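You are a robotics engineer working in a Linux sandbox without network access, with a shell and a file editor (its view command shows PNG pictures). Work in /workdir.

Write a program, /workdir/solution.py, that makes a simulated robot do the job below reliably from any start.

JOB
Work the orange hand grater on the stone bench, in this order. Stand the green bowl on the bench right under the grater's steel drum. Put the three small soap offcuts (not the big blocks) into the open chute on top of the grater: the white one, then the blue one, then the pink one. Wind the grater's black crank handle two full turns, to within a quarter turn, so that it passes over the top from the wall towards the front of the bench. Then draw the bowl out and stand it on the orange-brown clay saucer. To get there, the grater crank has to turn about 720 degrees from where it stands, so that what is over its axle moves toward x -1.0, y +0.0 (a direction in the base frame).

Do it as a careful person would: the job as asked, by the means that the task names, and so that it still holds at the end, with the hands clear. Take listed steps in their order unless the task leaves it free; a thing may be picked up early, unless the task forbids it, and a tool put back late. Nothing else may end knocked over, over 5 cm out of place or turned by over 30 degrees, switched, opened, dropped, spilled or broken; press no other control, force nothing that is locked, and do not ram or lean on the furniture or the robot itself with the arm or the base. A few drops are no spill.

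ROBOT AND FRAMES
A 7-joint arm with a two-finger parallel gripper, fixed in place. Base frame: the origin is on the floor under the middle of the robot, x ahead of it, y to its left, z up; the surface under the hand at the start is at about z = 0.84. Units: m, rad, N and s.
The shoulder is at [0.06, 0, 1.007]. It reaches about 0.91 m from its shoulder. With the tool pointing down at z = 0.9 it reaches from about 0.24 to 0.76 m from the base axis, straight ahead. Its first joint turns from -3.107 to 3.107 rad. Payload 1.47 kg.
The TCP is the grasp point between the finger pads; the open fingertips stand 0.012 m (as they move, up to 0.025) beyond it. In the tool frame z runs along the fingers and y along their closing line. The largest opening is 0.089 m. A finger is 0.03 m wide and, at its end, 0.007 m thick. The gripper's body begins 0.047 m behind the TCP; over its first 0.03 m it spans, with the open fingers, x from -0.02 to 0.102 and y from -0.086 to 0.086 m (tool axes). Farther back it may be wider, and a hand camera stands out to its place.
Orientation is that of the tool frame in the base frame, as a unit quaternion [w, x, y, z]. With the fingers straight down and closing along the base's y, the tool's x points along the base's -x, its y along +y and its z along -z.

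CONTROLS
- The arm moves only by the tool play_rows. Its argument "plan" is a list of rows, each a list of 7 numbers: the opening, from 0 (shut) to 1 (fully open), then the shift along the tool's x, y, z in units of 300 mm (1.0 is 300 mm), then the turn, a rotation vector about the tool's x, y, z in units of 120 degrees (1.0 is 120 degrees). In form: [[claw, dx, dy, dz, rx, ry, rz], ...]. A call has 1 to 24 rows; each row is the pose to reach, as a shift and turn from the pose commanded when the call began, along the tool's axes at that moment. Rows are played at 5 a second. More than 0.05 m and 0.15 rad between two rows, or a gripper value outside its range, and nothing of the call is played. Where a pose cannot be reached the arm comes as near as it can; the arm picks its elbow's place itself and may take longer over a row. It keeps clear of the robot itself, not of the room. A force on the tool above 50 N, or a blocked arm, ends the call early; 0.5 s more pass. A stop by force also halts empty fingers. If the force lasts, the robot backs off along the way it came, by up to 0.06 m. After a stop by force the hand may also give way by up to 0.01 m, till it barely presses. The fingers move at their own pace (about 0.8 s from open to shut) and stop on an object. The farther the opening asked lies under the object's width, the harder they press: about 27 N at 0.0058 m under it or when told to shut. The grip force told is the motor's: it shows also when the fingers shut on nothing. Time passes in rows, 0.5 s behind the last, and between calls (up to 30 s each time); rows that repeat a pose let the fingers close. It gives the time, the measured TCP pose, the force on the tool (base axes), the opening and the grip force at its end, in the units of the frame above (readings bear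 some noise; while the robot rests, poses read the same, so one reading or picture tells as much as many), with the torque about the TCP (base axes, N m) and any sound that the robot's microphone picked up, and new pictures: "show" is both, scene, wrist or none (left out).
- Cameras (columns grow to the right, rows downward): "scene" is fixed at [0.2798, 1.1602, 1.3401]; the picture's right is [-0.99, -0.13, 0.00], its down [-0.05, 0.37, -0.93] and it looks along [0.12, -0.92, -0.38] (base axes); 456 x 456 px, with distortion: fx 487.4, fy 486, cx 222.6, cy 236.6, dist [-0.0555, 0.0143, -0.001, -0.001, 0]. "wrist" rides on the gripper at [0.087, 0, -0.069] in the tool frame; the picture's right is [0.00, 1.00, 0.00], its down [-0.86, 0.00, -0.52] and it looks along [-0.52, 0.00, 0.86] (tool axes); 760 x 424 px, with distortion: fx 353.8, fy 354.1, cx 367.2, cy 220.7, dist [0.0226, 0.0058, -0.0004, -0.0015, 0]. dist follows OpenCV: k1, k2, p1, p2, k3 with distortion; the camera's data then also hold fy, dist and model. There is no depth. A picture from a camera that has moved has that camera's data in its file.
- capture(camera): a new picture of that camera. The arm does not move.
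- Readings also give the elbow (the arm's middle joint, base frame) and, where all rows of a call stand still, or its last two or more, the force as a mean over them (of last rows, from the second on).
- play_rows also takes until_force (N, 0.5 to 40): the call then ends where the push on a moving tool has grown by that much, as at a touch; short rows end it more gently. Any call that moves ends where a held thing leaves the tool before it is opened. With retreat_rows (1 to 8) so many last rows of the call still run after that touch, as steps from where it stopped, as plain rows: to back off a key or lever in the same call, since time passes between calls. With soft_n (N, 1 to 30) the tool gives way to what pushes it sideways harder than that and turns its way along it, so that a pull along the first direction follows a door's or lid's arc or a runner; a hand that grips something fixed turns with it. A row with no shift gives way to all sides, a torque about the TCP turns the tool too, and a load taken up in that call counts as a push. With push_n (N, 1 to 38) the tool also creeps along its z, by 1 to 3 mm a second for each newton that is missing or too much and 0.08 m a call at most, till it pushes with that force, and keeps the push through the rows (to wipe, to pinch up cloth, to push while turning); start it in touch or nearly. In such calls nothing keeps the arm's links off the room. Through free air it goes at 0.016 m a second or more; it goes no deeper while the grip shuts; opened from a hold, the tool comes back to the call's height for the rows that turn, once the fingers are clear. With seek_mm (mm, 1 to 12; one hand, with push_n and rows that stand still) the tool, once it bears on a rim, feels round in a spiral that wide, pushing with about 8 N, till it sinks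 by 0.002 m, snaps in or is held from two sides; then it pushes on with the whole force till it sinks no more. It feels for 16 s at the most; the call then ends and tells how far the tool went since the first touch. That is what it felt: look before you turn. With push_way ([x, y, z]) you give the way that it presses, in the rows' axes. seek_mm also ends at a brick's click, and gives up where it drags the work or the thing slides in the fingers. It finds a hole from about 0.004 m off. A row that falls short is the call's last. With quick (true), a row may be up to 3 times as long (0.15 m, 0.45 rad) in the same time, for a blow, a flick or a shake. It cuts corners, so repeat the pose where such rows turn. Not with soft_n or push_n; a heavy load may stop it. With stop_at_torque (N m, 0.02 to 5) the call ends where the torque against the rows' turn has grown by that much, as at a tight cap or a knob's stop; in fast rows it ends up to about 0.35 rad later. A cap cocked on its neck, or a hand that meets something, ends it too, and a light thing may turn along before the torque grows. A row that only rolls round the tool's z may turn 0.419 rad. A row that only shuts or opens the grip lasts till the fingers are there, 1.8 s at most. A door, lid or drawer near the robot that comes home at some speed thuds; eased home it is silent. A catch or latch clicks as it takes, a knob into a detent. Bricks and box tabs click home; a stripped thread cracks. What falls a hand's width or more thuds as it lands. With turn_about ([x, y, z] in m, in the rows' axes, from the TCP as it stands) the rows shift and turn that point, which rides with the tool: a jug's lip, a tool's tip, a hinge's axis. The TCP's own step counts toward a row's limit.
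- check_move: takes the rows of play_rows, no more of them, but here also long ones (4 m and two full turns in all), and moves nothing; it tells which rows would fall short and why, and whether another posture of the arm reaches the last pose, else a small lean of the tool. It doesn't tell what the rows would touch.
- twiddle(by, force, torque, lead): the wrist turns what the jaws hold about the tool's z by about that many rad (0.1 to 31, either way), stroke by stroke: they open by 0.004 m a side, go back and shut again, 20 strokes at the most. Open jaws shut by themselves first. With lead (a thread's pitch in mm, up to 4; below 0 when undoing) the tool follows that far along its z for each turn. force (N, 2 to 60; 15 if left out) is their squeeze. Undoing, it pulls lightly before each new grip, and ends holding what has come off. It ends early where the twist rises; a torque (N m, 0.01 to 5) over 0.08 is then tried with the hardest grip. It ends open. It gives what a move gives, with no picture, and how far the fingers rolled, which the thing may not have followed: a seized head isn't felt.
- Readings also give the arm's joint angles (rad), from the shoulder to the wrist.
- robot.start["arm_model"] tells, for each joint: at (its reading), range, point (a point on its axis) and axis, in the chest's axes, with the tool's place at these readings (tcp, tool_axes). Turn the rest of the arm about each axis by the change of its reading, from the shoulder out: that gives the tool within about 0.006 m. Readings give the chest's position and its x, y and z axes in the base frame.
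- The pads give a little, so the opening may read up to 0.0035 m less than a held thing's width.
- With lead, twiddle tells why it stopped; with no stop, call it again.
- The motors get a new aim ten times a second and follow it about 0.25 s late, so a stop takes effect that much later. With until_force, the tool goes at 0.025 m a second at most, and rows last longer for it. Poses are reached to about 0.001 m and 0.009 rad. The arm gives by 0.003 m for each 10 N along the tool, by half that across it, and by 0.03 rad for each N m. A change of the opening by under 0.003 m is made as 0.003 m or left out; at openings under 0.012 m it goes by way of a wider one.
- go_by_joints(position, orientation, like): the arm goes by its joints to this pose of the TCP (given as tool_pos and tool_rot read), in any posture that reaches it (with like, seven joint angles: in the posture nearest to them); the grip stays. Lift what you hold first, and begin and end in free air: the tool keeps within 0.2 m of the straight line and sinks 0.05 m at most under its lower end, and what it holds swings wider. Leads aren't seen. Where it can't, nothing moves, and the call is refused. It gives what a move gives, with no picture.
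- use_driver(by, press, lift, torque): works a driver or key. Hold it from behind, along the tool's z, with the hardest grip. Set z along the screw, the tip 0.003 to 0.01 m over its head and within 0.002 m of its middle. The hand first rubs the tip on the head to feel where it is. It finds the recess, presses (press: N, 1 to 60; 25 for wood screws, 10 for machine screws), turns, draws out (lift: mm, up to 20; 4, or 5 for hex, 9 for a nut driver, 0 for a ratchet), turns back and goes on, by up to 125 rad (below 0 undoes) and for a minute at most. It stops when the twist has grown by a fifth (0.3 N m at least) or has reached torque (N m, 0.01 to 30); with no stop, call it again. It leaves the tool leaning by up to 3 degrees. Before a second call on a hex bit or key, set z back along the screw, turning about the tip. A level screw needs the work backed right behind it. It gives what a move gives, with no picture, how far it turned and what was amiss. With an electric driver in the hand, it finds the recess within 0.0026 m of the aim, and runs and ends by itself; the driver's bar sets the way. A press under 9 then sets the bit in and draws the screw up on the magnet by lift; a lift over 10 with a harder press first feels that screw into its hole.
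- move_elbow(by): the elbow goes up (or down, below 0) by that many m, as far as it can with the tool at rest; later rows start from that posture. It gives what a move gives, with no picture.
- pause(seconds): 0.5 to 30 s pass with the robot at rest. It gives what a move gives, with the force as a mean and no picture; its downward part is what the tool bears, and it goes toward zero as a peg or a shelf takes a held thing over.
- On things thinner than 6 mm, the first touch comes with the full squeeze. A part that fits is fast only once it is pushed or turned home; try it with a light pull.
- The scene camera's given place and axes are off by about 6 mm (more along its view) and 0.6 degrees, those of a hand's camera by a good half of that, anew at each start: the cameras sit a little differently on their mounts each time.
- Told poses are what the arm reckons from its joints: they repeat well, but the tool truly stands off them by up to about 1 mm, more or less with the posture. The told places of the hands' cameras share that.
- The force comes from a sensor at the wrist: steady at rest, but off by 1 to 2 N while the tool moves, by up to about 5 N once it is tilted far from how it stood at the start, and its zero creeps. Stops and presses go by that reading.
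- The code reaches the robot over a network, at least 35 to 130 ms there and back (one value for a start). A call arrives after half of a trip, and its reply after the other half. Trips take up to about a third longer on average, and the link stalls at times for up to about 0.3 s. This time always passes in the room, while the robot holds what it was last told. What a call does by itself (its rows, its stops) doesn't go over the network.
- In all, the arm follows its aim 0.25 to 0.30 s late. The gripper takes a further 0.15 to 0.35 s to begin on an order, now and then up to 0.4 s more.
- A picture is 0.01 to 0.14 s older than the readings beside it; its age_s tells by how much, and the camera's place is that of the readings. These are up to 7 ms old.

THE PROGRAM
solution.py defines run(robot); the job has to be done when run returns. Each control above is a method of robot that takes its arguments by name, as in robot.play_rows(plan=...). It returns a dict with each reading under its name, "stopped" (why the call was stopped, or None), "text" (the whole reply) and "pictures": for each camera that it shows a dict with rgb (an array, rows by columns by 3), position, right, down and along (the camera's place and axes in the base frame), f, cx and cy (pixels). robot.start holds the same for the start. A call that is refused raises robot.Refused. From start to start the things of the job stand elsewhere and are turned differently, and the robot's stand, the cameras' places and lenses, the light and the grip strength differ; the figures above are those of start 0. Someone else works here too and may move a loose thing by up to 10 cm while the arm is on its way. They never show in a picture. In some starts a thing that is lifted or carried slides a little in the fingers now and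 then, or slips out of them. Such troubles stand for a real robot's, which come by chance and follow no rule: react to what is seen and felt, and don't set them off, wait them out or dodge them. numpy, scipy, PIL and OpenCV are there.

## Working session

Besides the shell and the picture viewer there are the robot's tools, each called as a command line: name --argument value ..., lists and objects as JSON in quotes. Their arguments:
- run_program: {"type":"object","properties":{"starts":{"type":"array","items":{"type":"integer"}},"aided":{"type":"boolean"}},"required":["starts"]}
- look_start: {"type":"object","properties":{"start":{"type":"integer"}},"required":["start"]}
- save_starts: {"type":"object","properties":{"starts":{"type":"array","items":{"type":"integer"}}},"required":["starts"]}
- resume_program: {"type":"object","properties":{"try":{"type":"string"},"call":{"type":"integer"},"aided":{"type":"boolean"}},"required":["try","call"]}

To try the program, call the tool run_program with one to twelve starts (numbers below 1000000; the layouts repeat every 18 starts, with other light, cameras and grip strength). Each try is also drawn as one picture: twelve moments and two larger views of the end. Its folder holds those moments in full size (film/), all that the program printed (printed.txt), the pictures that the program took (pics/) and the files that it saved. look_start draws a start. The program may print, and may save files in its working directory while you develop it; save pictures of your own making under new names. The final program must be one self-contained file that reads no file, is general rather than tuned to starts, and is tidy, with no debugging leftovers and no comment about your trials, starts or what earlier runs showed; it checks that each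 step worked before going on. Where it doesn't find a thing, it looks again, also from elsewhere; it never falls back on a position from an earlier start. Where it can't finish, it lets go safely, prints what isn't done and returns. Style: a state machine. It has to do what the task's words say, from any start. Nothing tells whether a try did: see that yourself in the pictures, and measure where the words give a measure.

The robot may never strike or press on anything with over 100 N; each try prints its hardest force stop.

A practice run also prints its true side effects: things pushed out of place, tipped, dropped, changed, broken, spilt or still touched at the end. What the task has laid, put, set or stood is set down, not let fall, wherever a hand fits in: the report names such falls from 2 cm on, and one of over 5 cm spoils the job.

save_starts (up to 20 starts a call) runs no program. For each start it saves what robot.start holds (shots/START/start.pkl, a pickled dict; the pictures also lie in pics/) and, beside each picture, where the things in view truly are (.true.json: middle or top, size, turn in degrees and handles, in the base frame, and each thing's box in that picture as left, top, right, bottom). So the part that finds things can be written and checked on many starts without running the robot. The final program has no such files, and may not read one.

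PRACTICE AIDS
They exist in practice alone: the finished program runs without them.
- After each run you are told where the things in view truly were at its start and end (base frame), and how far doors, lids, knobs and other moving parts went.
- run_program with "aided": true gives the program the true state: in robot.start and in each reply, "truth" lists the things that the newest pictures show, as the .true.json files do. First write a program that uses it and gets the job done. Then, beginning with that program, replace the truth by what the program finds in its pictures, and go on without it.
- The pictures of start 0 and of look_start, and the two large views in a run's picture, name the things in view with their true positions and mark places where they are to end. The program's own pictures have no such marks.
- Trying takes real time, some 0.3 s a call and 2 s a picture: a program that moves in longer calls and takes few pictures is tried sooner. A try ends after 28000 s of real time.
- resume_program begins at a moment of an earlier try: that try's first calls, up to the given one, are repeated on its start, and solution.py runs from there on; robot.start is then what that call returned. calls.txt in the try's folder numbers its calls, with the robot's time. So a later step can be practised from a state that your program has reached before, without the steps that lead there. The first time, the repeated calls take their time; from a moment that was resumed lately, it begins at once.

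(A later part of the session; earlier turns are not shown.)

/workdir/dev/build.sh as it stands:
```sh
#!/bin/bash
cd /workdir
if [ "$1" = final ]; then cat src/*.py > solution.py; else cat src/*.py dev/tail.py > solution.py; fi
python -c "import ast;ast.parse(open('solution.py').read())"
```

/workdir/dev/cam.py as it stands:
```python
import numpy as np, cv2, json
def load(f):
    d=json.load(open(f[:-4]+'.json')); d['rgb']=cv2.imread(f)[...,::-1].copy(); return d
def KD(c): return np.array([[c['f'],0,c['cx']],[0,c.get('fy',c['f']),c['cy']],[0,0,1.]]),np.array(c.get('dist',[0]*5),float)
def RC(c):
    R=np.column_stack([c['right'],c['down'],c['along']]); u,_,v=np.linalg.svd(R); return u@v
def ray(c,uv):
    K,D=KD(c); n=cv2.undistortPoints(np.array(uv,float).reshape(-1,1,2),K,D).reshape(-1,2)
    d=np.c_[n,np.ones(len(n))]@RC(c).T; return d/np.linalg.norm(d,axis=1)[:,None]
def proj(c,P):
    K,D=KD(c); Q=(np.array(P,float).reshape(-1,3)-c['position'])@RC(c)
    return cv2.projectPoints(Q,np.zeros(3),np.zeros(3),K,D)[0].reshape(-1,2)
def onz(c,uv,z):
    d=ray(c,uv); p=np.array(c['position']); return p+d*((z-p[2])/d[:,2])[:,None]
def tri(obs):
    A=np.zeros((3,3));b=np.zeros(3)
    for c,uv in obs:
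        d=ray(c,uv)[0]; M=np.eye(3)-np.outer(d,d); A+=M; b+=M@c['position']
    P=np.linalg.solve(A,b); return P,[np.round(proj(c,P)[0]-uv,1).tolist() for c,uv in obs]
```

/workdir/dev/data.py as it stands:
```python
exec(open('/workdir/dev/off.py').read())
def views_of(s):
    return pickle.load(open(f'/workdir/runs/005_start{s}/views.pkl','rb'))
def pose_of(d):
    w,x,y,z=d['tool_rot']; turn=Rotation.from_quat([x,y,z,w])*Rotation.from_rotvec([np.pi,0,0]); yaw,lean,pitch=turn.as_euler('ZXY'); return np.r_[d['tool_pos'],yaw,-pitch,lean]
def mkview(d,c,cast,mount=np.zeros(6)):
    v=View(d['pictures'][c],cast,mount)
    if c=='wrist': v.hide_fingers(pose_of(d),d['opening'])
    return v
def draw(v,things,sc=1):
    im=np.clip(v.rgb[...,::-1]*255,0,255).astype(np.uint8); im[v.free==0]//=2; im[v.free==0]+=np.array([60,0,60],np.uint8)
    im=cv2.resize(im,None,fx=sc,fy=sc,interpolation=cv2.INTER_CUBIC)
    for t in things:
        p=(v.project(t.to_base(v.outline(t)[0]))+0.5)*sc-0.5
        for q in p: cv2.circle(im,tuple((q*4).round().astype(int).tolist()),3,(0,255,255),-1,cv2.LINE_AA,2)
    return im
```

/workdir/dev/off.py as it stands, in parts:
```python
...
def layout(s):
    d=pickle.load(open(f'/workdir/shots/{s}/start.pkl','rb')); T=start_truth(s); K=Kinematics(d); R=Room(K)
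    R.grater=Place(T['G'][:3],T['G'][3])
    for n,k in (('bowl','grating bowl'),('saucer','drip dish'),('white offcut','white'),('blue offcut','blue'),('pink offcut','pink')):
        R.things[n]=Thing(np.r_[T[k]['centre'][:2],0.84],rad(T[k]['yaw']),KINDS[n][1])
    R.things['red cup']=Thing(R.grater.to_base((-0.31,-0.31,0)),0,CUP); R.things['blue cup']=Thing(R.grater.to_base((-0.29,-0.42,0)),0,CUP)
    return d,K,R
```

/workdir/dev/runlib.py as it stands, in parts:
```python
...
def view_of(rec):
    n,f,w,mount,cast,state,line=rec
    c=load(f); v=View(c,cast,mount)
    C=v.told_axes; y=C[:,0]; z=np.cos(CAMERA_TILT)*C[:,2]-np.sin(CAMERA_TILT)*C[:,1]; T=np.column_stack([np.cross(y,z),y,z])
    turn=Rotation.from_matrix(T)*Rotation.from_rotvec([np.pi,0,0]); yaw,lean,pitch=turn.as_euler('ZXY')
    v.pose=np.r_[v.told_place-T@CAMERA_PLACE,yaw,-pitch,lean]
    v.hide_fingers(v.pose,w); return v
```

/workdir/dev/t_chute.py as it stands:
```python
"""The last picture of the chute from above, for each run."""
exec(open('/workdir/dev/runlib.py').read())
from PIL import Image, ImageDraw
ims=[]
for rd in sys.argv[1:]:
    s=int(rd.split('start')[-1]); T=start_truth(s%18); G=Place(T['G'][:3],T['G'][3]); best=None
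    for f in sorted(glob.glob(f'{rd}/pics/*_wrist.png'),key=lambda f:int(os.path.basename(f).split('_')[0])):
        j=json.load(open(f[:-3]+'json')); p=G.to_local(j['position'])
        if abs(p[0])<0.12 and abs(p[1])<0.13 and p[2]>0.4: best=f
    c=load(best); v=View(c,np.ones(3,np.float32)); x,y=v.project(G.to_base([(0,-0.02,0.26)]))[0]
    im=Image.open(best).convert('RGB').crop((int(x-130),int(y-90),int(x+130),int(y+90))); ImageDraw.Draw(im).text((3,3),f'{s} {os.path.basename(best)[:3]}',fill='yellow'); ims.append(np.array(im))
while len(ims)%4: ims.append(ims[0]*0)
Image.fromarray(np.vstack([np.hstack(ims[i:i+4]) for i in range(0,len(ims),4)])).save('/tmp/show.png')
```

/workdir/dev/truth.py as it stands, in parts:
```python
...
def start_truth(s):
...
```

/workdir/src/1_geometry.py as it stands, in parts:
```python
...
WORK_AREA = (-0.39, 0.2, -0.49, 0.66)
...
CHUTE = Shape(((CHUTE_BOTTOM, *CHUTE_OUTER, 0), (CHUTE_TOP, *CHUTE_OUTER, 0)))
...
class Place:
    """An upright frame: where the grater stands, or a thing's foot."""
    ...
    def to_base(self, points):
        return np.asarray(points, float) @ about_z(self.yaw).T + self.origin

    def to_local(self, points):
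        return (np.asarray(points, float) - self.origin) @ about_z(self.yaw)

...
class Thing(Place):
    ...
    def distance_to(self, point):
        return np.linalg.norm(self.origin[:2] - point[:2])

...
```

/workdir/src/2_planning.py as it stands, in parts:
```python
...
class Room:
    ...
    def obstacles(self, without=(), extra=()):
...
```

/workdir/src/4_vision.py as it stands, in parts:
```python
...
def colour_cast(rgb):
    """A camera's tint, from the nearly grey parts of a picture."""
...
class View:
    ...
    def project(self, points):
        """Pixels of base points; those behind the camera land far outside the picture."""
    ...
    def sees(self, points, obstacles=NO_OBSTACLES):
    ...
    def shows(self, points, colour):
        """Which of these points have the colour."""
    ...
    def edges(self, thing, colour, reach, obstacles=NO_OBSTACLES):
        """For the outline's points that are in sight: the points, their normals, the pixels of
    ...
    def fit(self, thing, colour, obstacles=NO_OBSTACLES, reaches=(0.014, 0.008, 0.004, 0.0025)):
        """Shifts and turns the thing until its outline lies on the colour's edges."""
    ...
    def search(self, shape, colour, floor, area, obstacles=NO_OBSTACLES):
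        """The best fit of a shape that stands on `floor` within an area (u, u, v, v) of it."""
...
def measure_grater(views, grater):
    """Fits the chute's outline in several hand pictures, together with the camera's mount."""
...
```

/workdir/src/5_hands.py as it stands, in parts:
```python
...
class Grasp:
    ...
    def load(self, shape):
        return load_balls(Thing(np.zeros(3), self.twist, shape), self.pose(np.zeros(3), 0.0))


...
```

run_program --starts '[1025,1016]' --aided true

```text
start 1025: the program ran to its end; ended at 500 s after 249 calls; force stops 0; side effects: none; picture: runs/028_start1025/film.png
truly, at the start (base frame, m): grating bowl middle [0.264, -0.115, 0.87], turned -41.0 degrees; grater bowl spot top [0.506, -0.266, 0.84], turned 45.0 degrees; soap offcut middle [0.711, -0.168, 0.848], turned 114.0 degrees; grater chute top [0.527, -0.287, 1.089], turned 45.0 degrees; soap offcut middle [0.167, -0.347, 0.849], turned -103.0 degrees; soap offcut middle [0.161, -0.441, 0.851], turned -51.0 degrees; grater crank middle [0.525, -0.296, 1.04], turned to -0.0 degrees (shut 0.0, open 360.0); drip dish middle [0.473, 0.029, 0.847], turned 29.0 degrees; doser gate lever middle [0.314, -0.476, 1.092], turned to -0.0 degrees (shut 0.0, open 60.0)
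truly, at the end (base frame, m): grating bowl middle [0.472, 0.031, 0.874], turned 21.0 degrees; grater bowl spot top [0.506, -0.266, 0.84], turned 45.0 degrees; soap offcut middle [0.495, -0.305, 1.096], turned -45.0 degrees; soap offcut middle [0.519, -0.281, 1.097], turned -45.0 degrees; grater crank middle [0.525, -0.296, 1.04], turned to 718.9 degrees (shut 0.0, open 360.0); drip dish middle [0.473, 0.029, 0.847], turned 29.0 degrees; doser gate lever middle [0.314, -0.476, 1.092], turned to -0.0 degrees (shut 0.0, open 60.0)
truly, parts that move: grater crank turns from 0 (shut) to 360 (open) degrees: -0 at the start, -0 to 718.9 on the way, 718.9 at the end; doser gate lever turns from 0 (shut) to 60 (open) degrees: -0 at the start, -0 to -0 on the way, -0 at the end; doser lever turns from 0 (shut) to 46 (open) degrees: -0 at the start, -0 to -0 on the way, -0 at the end; soap press lever turns from 0 (shut) to 82 (open) degrees: -0 at the start, -0 to -0 on the way, -0 at the end; right soap bench drawer slides from 0 (shut) to 321 (open) mm: 0 at the start, 0 to 0 on the way, 0 at the end; clay filter tap turns from 0 (shut) to 90 (open) degrees: 0 at the start, 0 to 0 on the way, 0 at the end
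The job is done.

start 1016: the program ran to its end; ended at 470 s after 241 calls; force stops 0; side effects: none; picture: runs/028_start1016/film.png
truly, at the start (base frame, m): grating bowl middle [0.357, 0.21, 0.87], turned 106.0 degrees; grater bowl spot top [0.646, 0.17, 0.84], turned 90.0 degrees; soap offcut middle [0.579, 0.241, 0.848], turned 112.0 degrees; soap offcut middle [0.387, 0.065, 0.849], turned -10.0 degrees; soap offcut middle [0.407, -0.045, 0.851], turned -103.0 degrees; grater crank middle [0.68, 0.162, 1.04], turned to -0.0 degrees (shut 0.0, open 360.0); drip dish middle [0.368, 0.435, 0.847], turned 127.0 degrees; doser gate lever middle [0.659, -0.115, 1.092], turned to -0.0 degrees (shut 0.0, open 60.0); powder pot middle [0.366, -0.14, 0.88], turned 90.0 degrees
truly, at the end (base frame, m): grating bowl middle [0.365, 0.436, 0.874], turned 108.0 degrees; grater bowl spot top [0.646, 0.17, 0.84], turned 90.0 degrees; soap offcut middle [0.665, 0.136, 1.096], turned 0.0 degrees; soap offcut middle [0.665, 0.17, 1.097], turned -180.0 degrees; grater crank middle [0.68, 0.162, 1.04], turned to 718.6 degrees (shut 0.0, open 360.0); drip dish middle [0.368, 0.435, 0.847], turned 127.0 degrees; doser gate lever middle [0.659, -0.115, 1.092], turned to -0.0 degrees (shut 0.0, open 60.0); powder pot middle [0.366, -0.14, 0.88], turned 90.0 degrees
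truly, parts that move: grater crank turns from 0 (shut) to 360 (open) degrees: -0 at the start, -0 to 718.6 on the way, 718.6 at the end; doser gate lever turns from 0 (shut) to 60 (open) degrees: -0 at the start, -0 to -0 on the way, -0 at the end; doser lever turns from 0 (shut) to 46 (open) degrees: -0 at the start, -0 to -0 on the way, -0 at the end; soap press lever turns from 0 (shut) to 82 (open) degrees: -0 at the start, -0 to -0 on the way, -0 at the end; melter valve turns from 0 (shut) to 90 (open) degrees: 0 at the start, 0 to 0 on the way, 0 at the end; right soap bench drawer slides from 0 (shut) to 321 (open) mm: 0 at the start, 0 to 0 on the way, 0 at the end
The job is done.
```

```bash
cd /workdir && dev/build.sh final && md5sum solution.py && grep -c "Spy\|_log" solution.py
```

```text
ecd5c6d1b1fb5a05e6ea174818f28d5f  solution.py
0
```

run_program --starts '[3023,3006,3007,3015,3017,3021]'

```text
start 3023: the program ran to its end; ended at 601 s after 304 calls; force stops 0; side effects: none; picture: runs/029_start3023/film.png
truly, at the start (base frame, m): grating bowl middle [0.264, -0.115, 0.87], turned -41.0 degrees; grater bowl spot top [0.506, -0.266, 0.84], turned 45.0 degrees; soap offcut middle [0.711, -0.168, 0.848], turned 114.0 degrees; grater chute top [0.527, -0.287, 1.089], turned 45.0 degrees; soap offcut middle [0.167, -0.347, 0.849], turned -103.0 degrees; soap offcut middle [0.161, -0.441, 0.851], turned -51.0 degrees; grater crank middle [0.525, -0.296, 1.04], turned to -0.0 degrees (shut 0.0, open 360.0); drip dish middle [0.473, 0.029, 0.847], turned 29.0 degrees
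truly, at the end (base frame, m): grating bowl middle [0.469, 0.03, 0.874], turned 48.0 degrees; grater bowl spot top [0.506, -0.266, 0.84], turned 45.0 degrees; soap offcut middle [0.495, -0.304, 1.096], turned -45.0 degrees; soap offcut middle [0.52, -0.279, 1.098], turned -45.0 degrees; grater crank middle [0.525, -0.296, 1.04], turned to 719.7 degrees (shut 0.0, open 360.0); drip dish middle [0.473, 0.029, 0.847], turned 29.0 degrees; doser gate lever middle [0.314, -0.476, 1.092], turned to -0.0 degrees (shut 0.0, open 60.0)
truly, parts that move: grater crank turns from 0 (shut) to 360 (open) degrees: -0 at the start, -0 to 719.7 on the way, 719.7 at the end; doser gate lever turns from 0 (shut) to 60 (open) degrees: -0 at the start, -0 to -0 on the way, -0 at the end; doser lever turns from 0 (shut) to 46 (open) degrees: -0 at the start, -0 to -0 on the way, -0 at the end; soap press lever turns from 0 (shut) to 82 (open) degrees: -0 at the start, -0 to -0 on the way, -0 at the end; melter valve turns from 0 (shut) to 90 (open) degrees: 0 at the start, 0 to 0 on the way, 0 at the end; right soap bench drawer slides from 0 (shut) to 321 (open) mm: 0 at the start, 0 to 0 on the way, 0 at the end; clay filter tap turns from 0 (shut) to 90 (open) degrees: 0 at the start, 0 to 0 on the way, 0 at the end
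place_bowl: the fingers didn't close on the bowl as they should
feed: stopped in row 8: the held thing left the tool; the commanded pose is now the measured one
feed: stopped in row 9: the held thing left the tool; the commanded pose is now the measured one
The job is done.

start 3006: the program ran to its end; ended at 496 s after 241 calls; force stops 0; side effects: none; picture: runs/029_start3006/film.png
truly, at the start (base frame, m): grating bowl middle [0.352, 0.266, 0.87], turned -150.0 degrees; grater bowl spot top [0.596, 0.17, 0.84], turned 90.0 degrees; soap offcut middle [0.518, 0.536, 0.848], turned 177.0 degrees; grater chute top [0.626, 0.17, 1.089], turned 90.0 degrees; soap offcut middle [0.315, -0.026, 0.849], turned -140.0 degrees; soap offcut middle [0.578, -0.052, 0.851], turned -5.0 degrees; grater crank middle [0.63, 0.162, 1.04], turned to -0.0 degrees (shut 0.0, open 360.0); drip dish middle [0.363, 0.538, 0.847], turned 167.0 degrees
truly, at the end (base frame, m): grating bowl middle [0.358, 0.537, 0.874], turned -148.0 degrees; grater bowl spot top [0.596, 0.17, 0.84], turned 90.0 degrees; soap offcut middle [0.615, 0.135, 1.096], turned -180.0 degrees; soap offcut middle [0.615, 0.17, 1.097], turned -180.0 degrees; grater crank middle [0.63, 0.162, 1.04], turned to 718.4 degrees (shut 0.0, open 360.0); drip dish middle [0.363, 0.538, 0.847], turned 167.0 degrees; doser gate lever middle [0.609, -0.115, 1.092], turned to -0.0 degrees (shut 0.0, open 60.0)
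truly, parts that move: grater crank turns from 0 (shut) to 360 (open) degrees: -0 at the start, -0 to 718.4 on the way, 718.4 at the end; doser gate lever turns from 0 (shut) to 60 (open) degrees: -0 at the start, -0 to -0 on the way, -0 at the end; doser lever turns from 0 (shut) to 46 (open) degrees: -0 at the start, -0 to -0 on the way, -0 at the end; soap press lever turns from 0 (shut) to 82 (open) degrees: -0 at the start, -0 to -0 on the way, -0 at the end; melter valve turns from 0 (shut) to 90 (open) degrees: 0 at the start, 0 to 0 on the way, 0 at the end; right soap bench drawer slides from 0 (shut) to 321 (open) mm: 0 at the start, 0 to 0 on the way, 0 at the end; middle soap bench drawer slides from 0 (shut) to 321 (open) mm: 0 at the start, 0 to 0 on the way, 0 at the end; melter lid turns from 0 (shut) to 92 (open) degrees: -0 at the start, -0 to -0 on the way, -0 at the end
The job is done.

start 3007: the program ran to its end; ended at 518 s after 256 calls; force stops 0; side effects: none; picture: runs/029_start3007/film.png
truly, at the start (base frame, m): grating bowl middle [0.327, 0.214, 0.87], turned -33.0 degrees; grater bowl spot top [0.596, 0.22, 0.84], turned 90.0 degrees; soap offcut middle [0.567, 0.533, 0.848], turned 96.0 degrees; grater chute top [0.626, 0.22, 1.089], turned 90.0 degrees; soap offcut middle [0.394, -0.105, 0.849], turned -3.0 degrees; soap offcut middle [0.438, -0.175, 0.851], turned -12.0 degrees; grater crank middle [0.63, 0.212, 1.04], turned to -0.0 degrees (shut 0.0, open 360.0); drip dish middle [0.353, 0.418, 0.847], turned -153.0 degrees
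truly, at the end (base frame, m): grating bowl middle [0.349, 0.417, 0.874], turned -35.0 degrees; grater bowl spot top [0.596, 0.22, 0.84], turned 90.0 degrees; grater crank middle [0.63, 0.212, 1.04], turned to 719.4 degrees (shut 0.0, open 360.0); drip dish middle [0.353, 0.418, 0.847], turned -153.0 degrees; doser gate lever middle [0.609, -0.065, 1.092], turned to -0.0 degrees (shut 0.0, open 60.0); powder pot middle [0.316, -0.09, 0.88], turned 90.0 degrees
truly, parts that move: grater crank turns from 0 (shut) to 360 (open) degrees: -0 at the start, -0.1 to 719.4 on the way, 719.4 at the end; doser lever turns from 0 (shut) to 46 (open) degrees: -0 at the start, -0 to -0 on the way, -0 at the end; doser gate lever turns from 0 (shut) to 60 (open) degrees: -0 at the start, -0 to -0 on the way, -0 at the end; soap press lever turns from 0 (shut) to 82 (open) degrees: -0 at the start, -0 to -0 on the way, -0 at the end; melter valve turns from 0 (shut) to 90 (open) degrees: 0 at the start, 0 to 0 on the way, 0 at the end; right soap bench drawer slides from 0 (shut) to 321 (open) mm: 0 at the start, 0 to 0 on the way, 0 at the end; middle soap bench drawer slides from 0 (shut) to 321 (open) mm: 0 at the start, 0 to 0 on the way, 0 at the end; melter lid turns from 0 (shut) to 92 (open) degrees: -0 at the start, -0 to -0 on the way, -0 at the end
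feed: the fingers didn't close on the white offcut as they should
The job is done.

start 3015: the program ran to its end; ended at 556 s after 259 calls; force stops 0; side effects: none; picture: runs/029_start3015/film.png
truly, at the start (base frame, m): grating bowl middle [0.54, 0.098, 0.87], turned 138.0 degrees; grater bowl spot top [0.577, -0.266, 0.84], turned 45.0 degrees; soap offcut middle [0.654, -0.005, 0.848], turned -82.0 degrees; grater chute top [0.598, -0.287, 1.089], turned 45.0 degrees; soap offcut middle [0.297, -0.088, 0.849], turned 68.0 degrees; soap offcut middle [0.65, -0.265, 0.851], turned -103.0 degrees; grater crank middle [0.596, -0.296, 1.04], turned to -0.0 degrees (shut 0.0, open 360.0); drip dish middle [0.722, 0.235, 0.847], turned -125.0 degrees; doser gate lever middle [0.384, -0.476, 1.092], turned to -0.0 degrees (shut 0.0, open 60.0); doser lever middle [0.361, -0.618, 1.203], turned to -0.0 degrees (shut 0.0, open 46.0); powder pot middle [0.16, -0.287, 0.88], turned 45.0 degrees
truly, at the end (base frame, m): grating bowl middle [0.72, 0.235, 0.874], turned 141.0 degrees; grater bowl spot top [0.577, -0.266, 0.84], turned 45.0 degrees; soap offcut middle [0.566, -0.304, 1.096], turned 135.0 degrees; soap offcut middle [0.59, -0.28, 1.098], turned -45.0 degrees; grater crank middle [0.596, -0.296, 1.04], turned to 718.0 degrees (shut 0.0, open 360.0); drip dish middle [0.722, 0.235, 0.847], turned -125.0 degrees; doser gate lever middle [0.384, -0.476, 1.092], turned to -0.0 degrees (shut 0.0, open 60.0)
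truly, parts that move: grater crank turns from 0 (shut) to 360 (open) degrees: -0 at the start, -0 to 718 on the way, 718 at the end; doser gate lever turns from 0 (shut) to 60 (open) degrees: -0 at the start, -0 to -0 on the way, -0 at the end; doser lever turns from 0 (shut) to 46 (open) degrees: -0 at the start, -0 to -0 on the way, -0 at the end; soap press lever turns from 0 (shut) to 82 (open) degrees: -0 at the start, -0 to -0 on the way, -0 at the end; melter valve turns from 0 (shut) to 90 (open) degrees: 0 at the start, 0 to 0 on the way, 0 at the end; right soap bench drawer slides from 0 (shut) to 321 (open) mm: 0 at the start, 0 to 0 on the way, 0 at the end; middle soap bench drawer slides from 0 (shut) to 321 (open) mm: 0 at the start, 0 to 0 on the way, 0 at the end
The job is done.

start 3017: the program ran to its end; ended at 500 s after 240 calls; force stops 0; side effects: none; picture: runs/029_start3017/film.png
truly, at the start (base frame, m): grating bowl middle [0.387, 0.189, 0.87], turned -175.0 degrees; grater bowl spot top [0.646, 0.17, 0.84], turned 90.0 degrees; soap offcut middle [0.512, 0.289, 0.848], turned -141.0 degrees; grater chute top [0.676, 0.17, 1.089], turned 90.0 degrees; soap offcut middle [0.333, 0.044, 0.849], turned 123.0 degrees; soap offcut middle [0.637, -0.115, 0.851], turned -130.0 degrees; grater crank middle [0.68, 0.162, 1.04], turned to -0.0 degrees (shut 0.0, open 360.0); drip dish middle [0.358, 0.47, 0.847], turned -175.0 degrees
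truly, at the end (base frame, m): grating bowl middle [0.356, 0.471, 0.874], turned -173.0 degrees; grater bowl spot top [0.646, 0.17, 0.84], turned 90.0 degrees; soap offcut middle [0.665, 0.17, 1.098], turned -180.0 degrees; grater crank middle [0.68, 0.162, 1.04], turned to 719.0 degrees (shut 0.0, open 360.0); drip dish middle [0.358, 0.47, 0.847], turned -175.0 degrees; doser gate lever middle [0.659, -0.115, 1.092], turned to -0.0 degrees (shut 0.0, open 60.0); powder pot middle [0.366, -0.14, 0.88], turned 90.0 degrees
truly, parts that move: grater crank turns from 0 (shut) to 360 (open) degrees: -0 at the start, -0.1 to 719 on the way, 719 at the end; doser gate lever turns from 0 (shut) to 60 (open) degrees: -0 at the start, -0 to -0 on the way, -0 at the end; doser lever turns from 0 (shut) to 46 (open) degrees: -0 at the start, -0 to -0 on the way, -0 at the end; soap press lever turns from 0 (shut) to 82 (open) degrees: -0 at the start, -0 to -0 on the way, -0 at the end; melter valve turns from 0 (shut) to 90 (open) degrees: 0 at the start, 0 to 0 on the way, 0 at the end; clay filter tap turns from 0 (shut) to 90 (open) degrees: 0 at the start, 0 to 0 on the way, 0 at the end; right soap bench drawer slides from 0 (shut) to 321 (open) mm: 0 at the start, 0 to 0 on the way, 0 at the end; middle soap bench drawer slides from 0 (shut) to 321 (open) mm: 0 at the start, 0 to 0 on the way, 0 at the end
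The job is done.

start 3021: the program ran to its end; ended at 2439 s after 810 calls; force stops 0; side effects: none; picture: runs/029_start3021/film.png
truly, at the start (base frame, m): grating bowl middle [0.414, 0.203, 0.87], turned 139.0 degrees; grater bowl spot top [0.646, 0.27, 0.84], turned 90.0 degrees; soap offcut middle [0.49, 0.559, 0.848], turned -135.0 degrees; grater chute top [0.676, 0.27, 1.089], turned 90.0 degrees; soap offcut middle [0.447, 0.016, 0.849], turned -9.0 degrees; soap offcut middle [0.63, -0.122, 0.851], turned -155.0 degrees; grater crank middle [0.68, 0.262, 1.04], turned to -0.0 degrees (shut 0.0, open 360.0); drip dish middle [0.39, 0.42, 0.847], turned -73.0 degrees; doser gate lever middle [0.659, -0.015, 1.092], turned to -0.0 degrees (shut 0.0, open 60.0)
truly, at the end (base frame, m): grating bowl middle [0.414, 0.203, 0.87], turned 139.0 degrees; grater bowl spot top [0.646, 0.27, 0.84], turned 90.0 degrees; soap offcut middle [0.49, 0.559, 0.848], turned -135.0 degrees; soap offcut middle [0.447, 0.016, 0.849], turned -9.0 degrees; soap offcut middle [0.63, -0.122, 0.851], turned -155.0 degrees; grater crank middle [0.68, 0.262, 1.04], turned to -0.0 degrees (shut 0.0, open 360.0); drip dish middle [0.39, 0.42, 0.847], turned -73.0 degrees; powder pot middle [0.366, -0.04, 0.88], turned 90.0 degrees; right soap bench drawer middle [0.469, 0.39, 0.725], slid to 0.0 (shut 0.0, open 0.321); plain soap block middle [0.366, 0.583, 0.858], turned 180.0 degrees; doser gate lever middle [0.659, -0.015, 1.092], turned to -0.0 degrees (shut 0.0, open 60.0); plain soap block middle [0.366, 0.658, 0.858], turned 180.0 degrees; powder cup middle [0.386, -0.15, 0.88], turned 90.0 degrees
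truly, parts that move: grater crank turns from 0 (shut) to 360 (open) degrees: -0 at the start, -0 to -0 on the way, -0 at the end; doser gate lever turns from 0 (shut) to 60 (open) degrees: -0 at the start, -0 to -0 on the way, -0 at the end; doser lever turns from 0 (shut) to 46 (open) degrees: -0 at the start, -0 to -0 on the way, -0 at the end; soap press lever turns from 0 (shut) to 82 (open) degrees: -0 at the start, -0 to -0 on the way, -0 at the end; right soap bench drawer slides from 0 (shut) to 321 (open) mm: 0 at the start, 0 to 0 on the way, 0 at the end
survey: the white offcut can't be seen
survey: the white offcut can't be seen
survey: the white offcut can't be seen
survey: the white offcut can't be seen
survey: the white offcut can't be seen
survey: the white offcut can't be seen
survey: the white offcut can't be seen
make_room: the white offcut can't be seen
make_room: the white offcut can't be seen
make_room: the white offcut can't be seen
make_room: the white offcut can't be seen
make_room: the white offcut can't be seen
make_room: the white offcut can't be seen
make_room: the white offcut can't be seen
make_room: the white offcut can't be seen
make_room: the white offcut can't be seen
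make_room: the white offcut can't be seen
make_room: the white offcut can't be seen
make_room: the white offcut can't be seen
make_room: the white offcut can't be seen
make_room: the white offcut can't be seen
make_room: the white offcut can't be seen
make_room: the white offcut can't be seen
make_room: the white offcut can't be seen
make_room: the white offcut can't be seen
make_room: the white offcut can't be seen
make_room: the white offcut can't be seen
Not done: the bowl under the drum; the white offcut into the chute; the blue offcut into the chute; the pink offcut into the chute; two turns of the crank; the bowl onto the saucer
```

```bash
cd /workdir && python dev/t_chute.py runs/029_start30{23,06,07,15,17} && cp /tmp/show.png /tmp/chute.png; cat > dev/t_3021.py <<'EOF'
exec(open('/workdir/dev/runlib.py').read())
rd='runs/029_start3021'
pngs=sorted(glob.glob(f'{rd}/pics/*_wrist.png'),key=lambda f:int(os.path.basename(f).split('_')[0])); print(len(pngs))
cast=colour_cast(load(pngs[0])['rgb']); print(cast)
d,K,R=layout(15); true=R.things['white offcut']; G=R.grater; print(G.to_local(true.origin))
V=lambda k,m=np.zeros(6): view_of((0,pngs[k],0.089,m,cast,'',''))
g,mount=measure_grater([V(k) for k in (3,4,5,6)],Thing(G.origin,G.yaw,CHUTE))
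obs=R.obstacles(['white offcut']); ims=[]
for k in range(3,22):
    v=V(k,mount)
    if not v.sees(true.origin[None],obs).all(): continue
    f=v.fit(true,'white',obs); s=v.search(true.shape,'white',g,WORK_AREA,obs)
    pts,_,_,steps=v.edges(f,'white',0.0018,obs)
    inner=f.to_base(np.vstack([(0,0,0.008)+sh*(pts-(0,0,0.008)) for sh in (0.3,0.6,0.85)])); px=v.project(inner).round().astype(int)
    print(k,f'fit {f.score:.2f} err {1000*f.distance_to(true.origin):.1f} search {s.score:.2f} err {1000*s.distance_to(true.origin):.0f} shows {v.shows(inner,"white").mean():.2f} sat',np.quantile(v.saturation[px[:,1],px[:,0]],(.1,.5,.9)),'steps',np.quantile(steps,(.1,.3,.5,.9)))
    x,y=v.project(true.origin[None])[0].astype(int); im=np.pad(draw(v,[]),((80,80),(80,80),(0,0)))[y:y+160,x:x+160]; ims.append(cv2.resize(im,None,fx=2,fy=2))
while len(ims)%4: ims.append(ims[0]*0)
cv2.imwrite('/tmp/show.png',np.vstack([np.hstack(ims[i:i+4]) for i in range(0,len(ims),4)]))
EOF
python dev/t_3021.py
```

```text
361
[1.126 1.003 0.866]
[-0.186  0.289  0.   ]
4 fit 0.25 err 12.0 search 0.46 err 171 shows 0.26 sat [0.083 0.223 0.227] steps [0.132 0.157 0.297 2.363]
7 fit 0.24 err 9.8 search 0.46 err 781 shows 0.19 sat [0.104 0.224 0.228] steps [0.179 0.26  0.328 2.063]
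8 fit 0.30 err 8.4 search 0.32 err 146 shows 0.11 sat [0.166 0.226 0.228] steps [0.39  0.695 0.876 1.537]
11 fit 0.23 err 7.8 search 0.44 err 163 shows 0.16 sat [0.1   0.226 0.228] steps [0.147 0.187 0.431 2.304]
18 fit 0.16 err 7.0 search 0.33 err 143 shows 0.01 sat [0.197 0.226 0.228] steps [0.4   0.629 0.922 1.172]
20 fit 0.15 err 10.4 search 0.45 err 781 shows 0.17 sat [0.14  0.225 0.227] steps [0.049 0.113 0.172 2.046]
21 fit 0.56 err 7.7 search 0.56 err 8 shows 0.30 sat [0.108 0.183 0.194] steps [0.549 0.9   1.033 1.719]
```

View /tmp/chute.png

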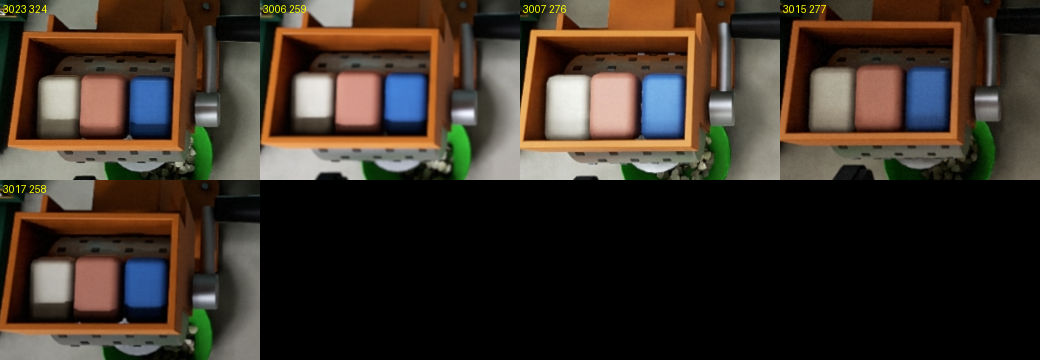

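View /tmp/show.png

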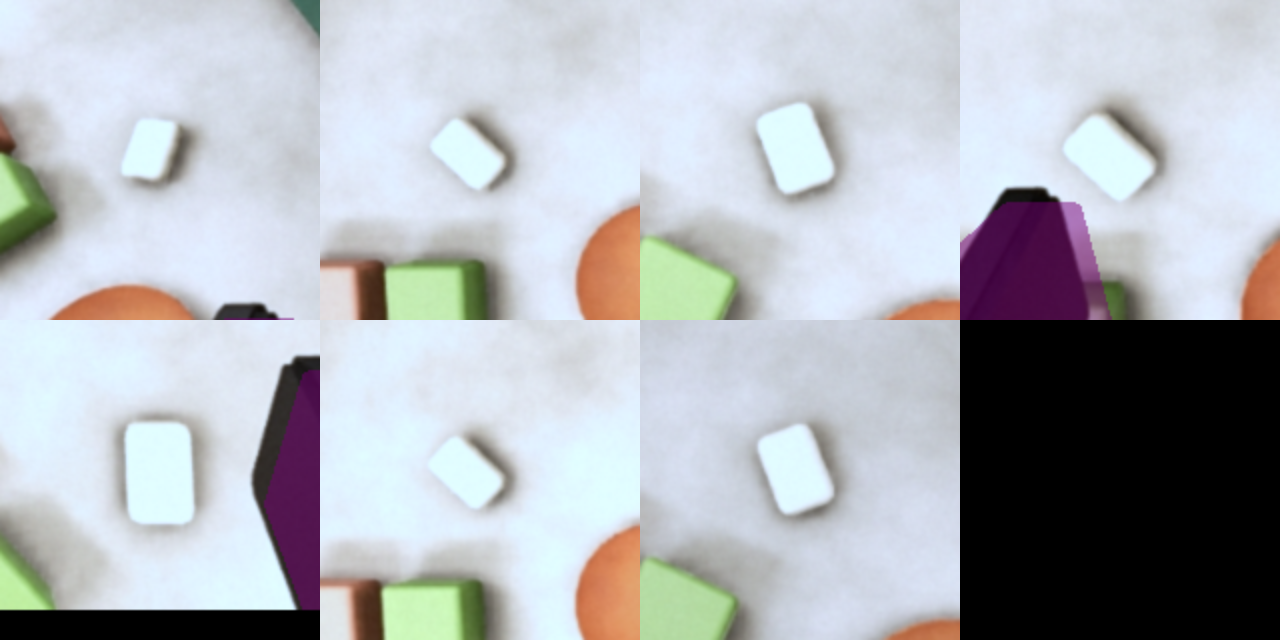

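```bash
cd /workdir && cat > dev/t_cams.py <<'EOF'
exec(open('/workdir/dev/runlib.py').read())
from PIL import Image
seen={}
for rd in sorted(glob.glob('runs/*_start*')):
    s=int(rd.split('start')[-1])
    pngs=sorted(glob.glob(f'{rd}/pics/*_wrist.png'),key=lambda f:int(os.path.basename(f).split('_')[0]))
    if len(pngs)>=12: seen[s]=pngs
for s,pngs in sorted(seen.items()):
    ims=[np.array(Image.open(f).convert('RGB')) for f in pngs[:12]]
    casts=np.array([colour_cast(i) for i in ims]); rb=np.log(casts[:,0]/casts[:,2])
    print(s,casts[0].round(2),'rb',rb.round(2)[[0,2,3,5,7,8,9,10,11]],'bright0',int(np.median(ims[0][...,1])),[int(np.quantile(i[...,1],.75)) for i in ims[7:10]],'clip',round(np.mean([(i.max(axis=2)>=250).mean() for i in ims[7:10]]),2))
EOF
python dev/t_cams.py; python - <<'EOF'
from PIL import Image
import numpy as np,glob,os
fs=sorted(glob.glob('/workdir/runs/029_start3021/pics/*_wrist.png'),key=lambda f:int(os.path.basename(f).split('_')[0]))
ims=[np.array(Image.open(fs[k]).convert('RGB')) for k in (0,2,3,5,7,8)]
Image.fromarray(np.vstack([np.hstack(ims[i:i+2]) for i in range(0,6,2)])).resize((1140,954)).save('/tmp/show.png')
EOF
```

```text
0 [1.07 1.04 0.88] rb [0.2  0.04 0.12 0.18 0.19 0.19 0.21 0.17 0.19] bright0 111 [170, 182, 147] clip 0.05
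1 [1.16 1.03 0.81] rb [0.36 0.18 0.2  0.36 0.37 0.36 0.38 0.37 0.36] bright0 125 [165, 160, 146] clip 0.02
2 [1.1  1.02 0.88] rb [0.21 0.07 0.14 0.24 0.24 0.24 0.25 0.23 0.18] bright0 99 [149, 147, 141] clip 0.0
3 [1.06 1.02 0.92] rb [ 0.14 -0.06  0.12  0.2   0.19  0.19  0.21  0.2   0.16] bright0 158 [163, 179, 151] clip 0.0
4 [1.02 1.   0.98] rb [ 0.03 -0.01 -0.01  0.08  0.06  0.07  0.06  0.03  0.07] bright0 140 [168, 175, 149] clip 0.0
5 [1.03 1.   0.97] rb [0.06 0.09 0.08 0.06 0.13 0.09 0.11 0.12 0.13] bright0 130 [154, 152, 164] clip 0.0
9 [1.08 1.01 0.9 ] rb [0.19 0.04 0.08 0.21 0.22 0.23 0.22 0.2  0.2 ] bright0 114 [130, 134, 116] clip 0.0
11 [1.12 1.02 0.86] rb [0.26 0.14 0.15 0.25 0.26 0.25 0.27 0.25 0.27] bright0 105 [152, 154, 142] clip 0.0
21 [1.03 1.01 0.95] rb [ 0.08 -0.11  0.03  0.1   0.1   0.11  0.11  0.11  0.09] bright0 139 [163, 176, 155] clip 0.01
37 [1.08 1.02 0.9 ] rb [0.18 0.1  0.1  0.18 0.17 0.16 0.18 0.17 0.16] bright0 106 [168, 182, 166] clip 0.0
42 [1.02 1.02 0.95] rb [0.07 0.01 0.04 0.11 0.12 0.11 0.12 0.13 0.09] bright0 170 [206, 209, 195] clip 0.08
43 [1.06 1.03 0.91] rb [0.16 0.04 0.08 0.24 0.2  0.24 0.22 0.17 0.16] bright0 120 [136, 117, 106] clip 0.0
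44 [1.05 1.01 0.94] rb [0.12 0.02 0.05 0.11 0.12 0.11 0.13 0.12 0.13] bright0 116 [153, 157, 125] clip 0.0
45 [1.09 1.02 0.88] rb [0.21 0.16 0.22 0.25 0.27 0.27 0.25 0.35 0.26] bright0 145 [165, 146, 176] clip 0.0
46 [1.07 1.   0.93] rb [0.13 0.03 0.06 0.14 0.15 0.15 0.15 0.14 0.15] bright0 133 [145, 164, 135] clip 0.02
48 [1.06 1.04 0.9 ] rb [0.16 0.06 0.07 0.16 0.17 0.16 0.19 0.17 0.19] bright0 117 [146, 149, 114] clip 0.0
49 [1.05 1.01 0.93] rb [0.13 0.03 0.04 0.13 0.14 0.13 0.14 0.15 0.13] bright0 140 [154, 178, 165] clip 0.01
50 [1.07 1.01 0.92] rb [0.16 0.11 0.09 0.16 0.17 0.16 0.18 0.17 0.15] bright0 130 [177, 179, 151] clip 0.03
51 [1.06 1.01 0.93] rb [0.13 0.1  0.07 0.14 0.13 0.15 0.13 0.13 0.14] bright0 123 [174, 148, 175] clip 0.02
52 [1.06 1.03 0.91] rb [0.15 0.05 0.07 0.16 0.15 0.16 0.17 0.14 0.12] bright0 82 [152, 140, 141] clip 0.0
53 [1.14 1.03 0.83] rb [0.31 0.14 0.2  0.34 0.35 0.34 0.36 0.35 0.31] bright0 125 [147, 157, 128] clip 0.0
58 [1.11 1.01 0.88] rb [0.23 0.22 0.19 0.29 0.27 0.26 0.28 0.23 0.31] bright0 137 [166, 166, 153] clip 0.0
61 [1.02 1.02 0.95] rb [0.07 0.02 0.03 0.09 0.08 0.07 0.09 0.07 0.09] bright0 170 [192, 196, 174] clip 0.0
69 [1.12 1.01 0.87] rb [0.25 0.16 0.16 0.26 0.25 0.28 0.24 0.26 0.25] bright0 141 [178, 156, 198] clip 0.01
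71 [1.12 1.02 0.86] rb [0.26 0.11 0.18 0.32 0.32 0.31 0.34 0.32 0.32] bright0 116 [139, 169, 139] clip 0.01
89 [1.06 1.01 0.93] rb [0.13 0.05 0.12 0.19 0.16 0.18 0.18 0.16 0.24] bright0 135 [173, 196, 167] clip 0.01
1014 [1.01 1.03 0.96] rb [ 0.05  0.01 -0.01  0.07  0.05  0.06  0.06  0.05  0.09] bright0 128 [206, 220, 182] clip 0.01
1016 [1.09 1.03 0.89] rb [0.2  0.16 0.15 0.16 0.18 0.2  0.19 0.2  0.18] bright0 96 [126, 188, 175] clip 0.01
1018 [1.04 1.02 0.94] rb [0.1  0.05 0.06 0.12 0.1  0.09 0.11 0.09 0.11] bright0 157 [186, 208, 170] clip 0.01
1020 [1.05 1.02 0.93] rb [0.12 0.08 0.08 0.11 0.1  0.1  0.12 0.1  0.13] bright0 128 [209, 224, 199] clip 0.01
1021 [1.06 1.01 0.93] rb [0.12 0.03 0.02 0.13 0.13 0.13 0.13 0.12 0.13] bright0 131 [161, 182, 152] clip 0.0
1025 [1.12 1.02 0.86] rb [0.26 0.12 0.19 0.33 0.34 0.33 0.36 0.34 0.33] bright0 129 [143, 142, 130] clip 0.0
3006 [1.02 1.   0.98] rb [ 0.03 -0.06 -0.    0.03  0.05  0.05  0.05  0.06  0.02] bright0 164 [160, 170, 173] clip 0.02
3007 [1.03 1.02 0.95] rb [0.07 0.01 0.02 0.06 0.06 0.05 0.07 0.05 0.07] bright0 128 [206, 192, 195] clip 0.0
3015 [1.06 1.02 0.93] rb [0.13 0.08 0.09 0.19 0.16 0.18 0.16 0.13 0.24] bright0 131 [156, 156, 139] clip 0.0
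3017 [1.03 1.01 0.97] rb [ 0.06 -0.01 -0.01  0.06  0.06  0.06  0.07  0.06  0.07] bright0 109 [134, 159, 128] clip 0.0
3021 [1.13 1.   0.87] rb [0.26 0.19 0.19 0.23 0.24 0.25 0.27 0.3  0.24] bright0 161 [225, 233, 215] clip 0.22
3023 [1.02 1.02 0.97] rb [ 0.05 -0.07  0.01  0.08  0.09  0.08  0.09  0.09  0.08] bright0 156 [189, 174, 158] clip 0.03
```

View /tmp/show.png

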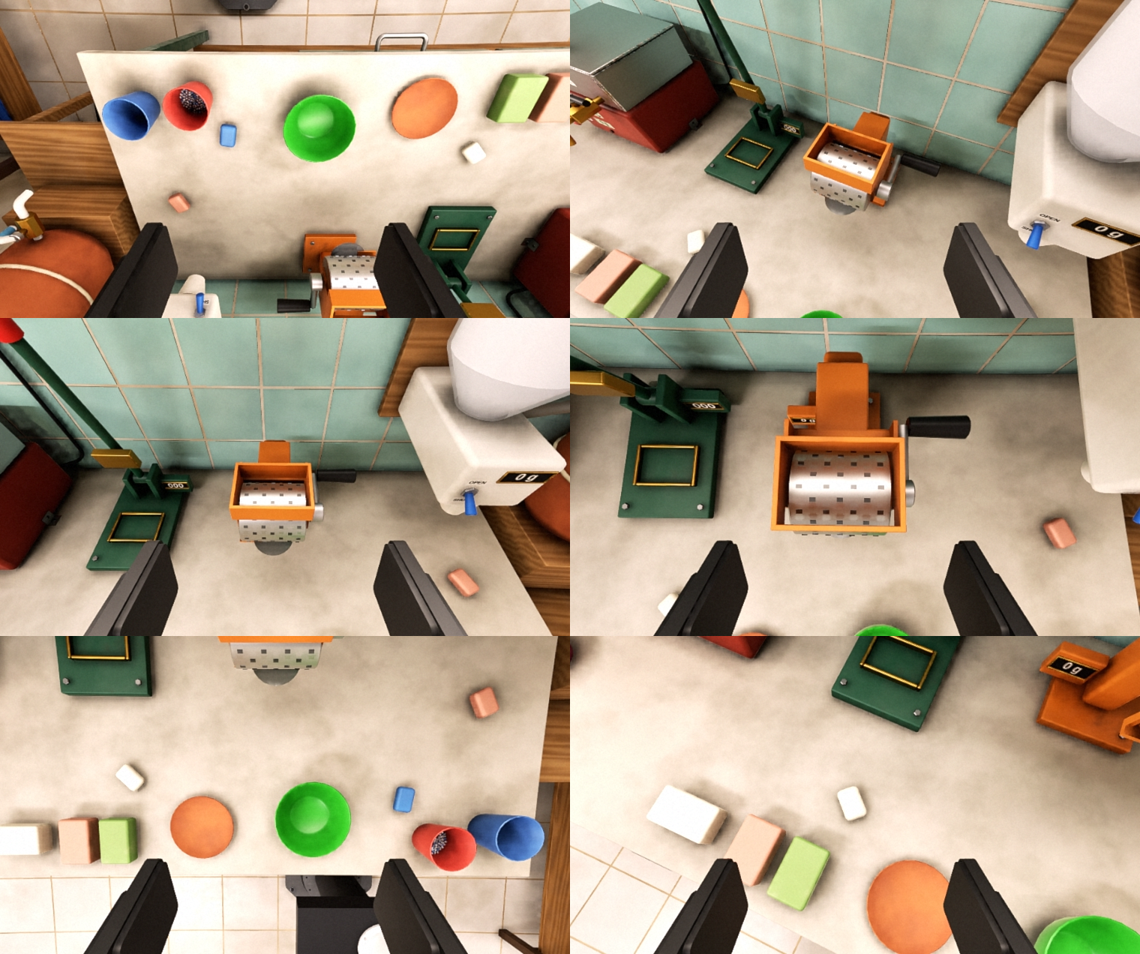

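```bash
cd /workdir && cat > dev/t_tone.py <<'EOF'
exec(open('/workdir/dev/runlib.py').read())
from PIL import Image
for rd,lay in (('029_start3021',15),('025_start1014',6),('019_start42',6),('010_start1',1),('020_start69',15)):
    pngs=sorted(glob.glob(f'runs/{rd}/pics/*_wrist.png'),key=lambda f:int(os.path.basename(f).split('_')[0]))
    T=start_truth(lay); G=Place(T['G'][:3],T['G'][3]); px=[]
    u,v_=np.meshgrid(np.arange(-0.37,0.15,0.003),np.arange(-0.45,0.5,0.003)); P=G.to_base(np.c_[u.ravel(),v_.ravel(),0*u.ravel()])
    for f in pngs[3:14]:
        v=view_of((0,f,0.089,np.zeros(6),np.ones(3,np.float32),'','')); p=v.project(P[v.sees(P)]).round().astype(int); c=v.rgb[p[:,1],p[:,0]]*255
        px.append(c[(c.min(1)>0.6*c.max(1))&(c[:,0]>=c[:,1]-3)&(c[:,1]>=c[:,2]-3)])
    px=np.vstack(px); print(rd)
    print('  ',' '.join(f"{g}:{np.median(q[:,0]/q[:,1]):.3f}/{np.median(q[:,2]/q[:,1]):.3f}" for g in (50,80,110,140,170,190,205,220,230,240,247,252) if len(q:=px[np.abs(px[:,1]-g)<2])>30))
EOF
python dev/t_tone.py
```

```text
029_start3021
   50:1.174/0.778 80:1.165/0.815 110:1.174/0.809 140:1.156/0.823 170:1.132/0.848 190:1.115/0.862 205:1.105/0.886 220:1.094/0.901 230:1.089/0.912 240:1.061/0.924 247:1.031/0.927 252:1.008/0.960
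025_start1014
   50:0.985/0.844 80:0.989/0.859 110:0.996/0.878 140:0.991/0.891 170:0.990/0.916 190:0.989/0.932 205:0.990/0.942 220:0.991/0.954 230:0.990/0.961 240:0.990/0.964 247:0.989/0.967 252:0.993/1.001
019_start42
   50:1.000/0.793 80:1.040/0.802 110:1.022/0.848 140:1.010/0.864 170:1.001/0.889 190:1.000/0.900 205:0.998/0.916 220:0.999/0.932 230:0.998/0.938 240:0.996/0.941 247:0.995/0.947 252:0.994/0.951
010_start1
   50:1.168/0.732 80:1.149/0.726 110:1.148/0.746 140:1.125/0.761 170:1.112/0.791 190:1.091/0.813 205:1.074/0.835 220:1.066/0.839 230:1.062/0.843 240:1.052/0.855
020_start69
   50:1.155/0.780 80:1.140/0.801 110:1.130/0.820 140:1.114/0.829 170:1.099/0.861 190:1.071/0.889 205:1.066/0.904 220:1.054/0.920 230:1.049/0.935 240:1.037/0.945 247:1.028/0.946 252:1.007/0.952
```

save_starts --starts '[4000,4001,4002,4003,4004,4005,4006,4007,4008,4009,4010,4011,4012,4013,4014,4015,4016,4017,4018,3021]'

```text
shots/4000: start.pkl, pics/000_scene.true.json, pics/000_wrist.true.json
shots/4001: start.pkl, pics/000_scene.true.json, pics/000_wrist.true.json
shots/4002: start.pkl, pics/000_scene.true.json, pics/000_wrist.true.json
shots/4003: start.pkl, pics/000_scene.true.json, pics/000_wrist.true.json
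shots/4004: start.pkl, pics/000_scene.true.json, pics/000_wrist.true.json
shots/4005: start.pkl, pics/000_scene.true.json, pics/000_wrist.true.json
shots/4006: start.pkl, pics/000_scene.true.json, pics/000_wrist.true.json
shots/4007: start.pkl, pics/000_scene.true.json, pics/000_wrist.true.json
shots/4008: start.pkl, pics/000_scene.true.json, pics/000_wrist.true.json
shots/4009: start.pkl, pics/000_scene.true.json, pics/000_wrist.true.json
shots/4010: start.pkl, pics/000_scene.true.json, pics/000_wrist.true.json
shots/4011: start.pkl, pics/000_scene.true.json, pics/000_wrist.true.json
shots/4012: start.pkl, pics/000_scene.true.json, pics/000_wrist.true.json
shots/4013: start.pkl, pics/000_scene.true.json, pics/000_wrist.true.json
shots/4014: start.pkl, pics/000_scene.true.json, pics/000_wrist.true.json
shots/4015: start.pkl, pics/000_scene.true.json, pics/000_wrist.true.json
shots/4016: start.pkl, pics/000_scene.true.json, pics/000_wrist.true.json
shots/4017: start.pkl, pics/000_scene.true.json, pics/000_wrist.true.json
shots/4018: start.pkl, pics/000_scene.true.json, pics/000_wrist.true.json
shots/3021: start.pkl, pics/000_scene.true.json, pics/000_wrist.true.json
```

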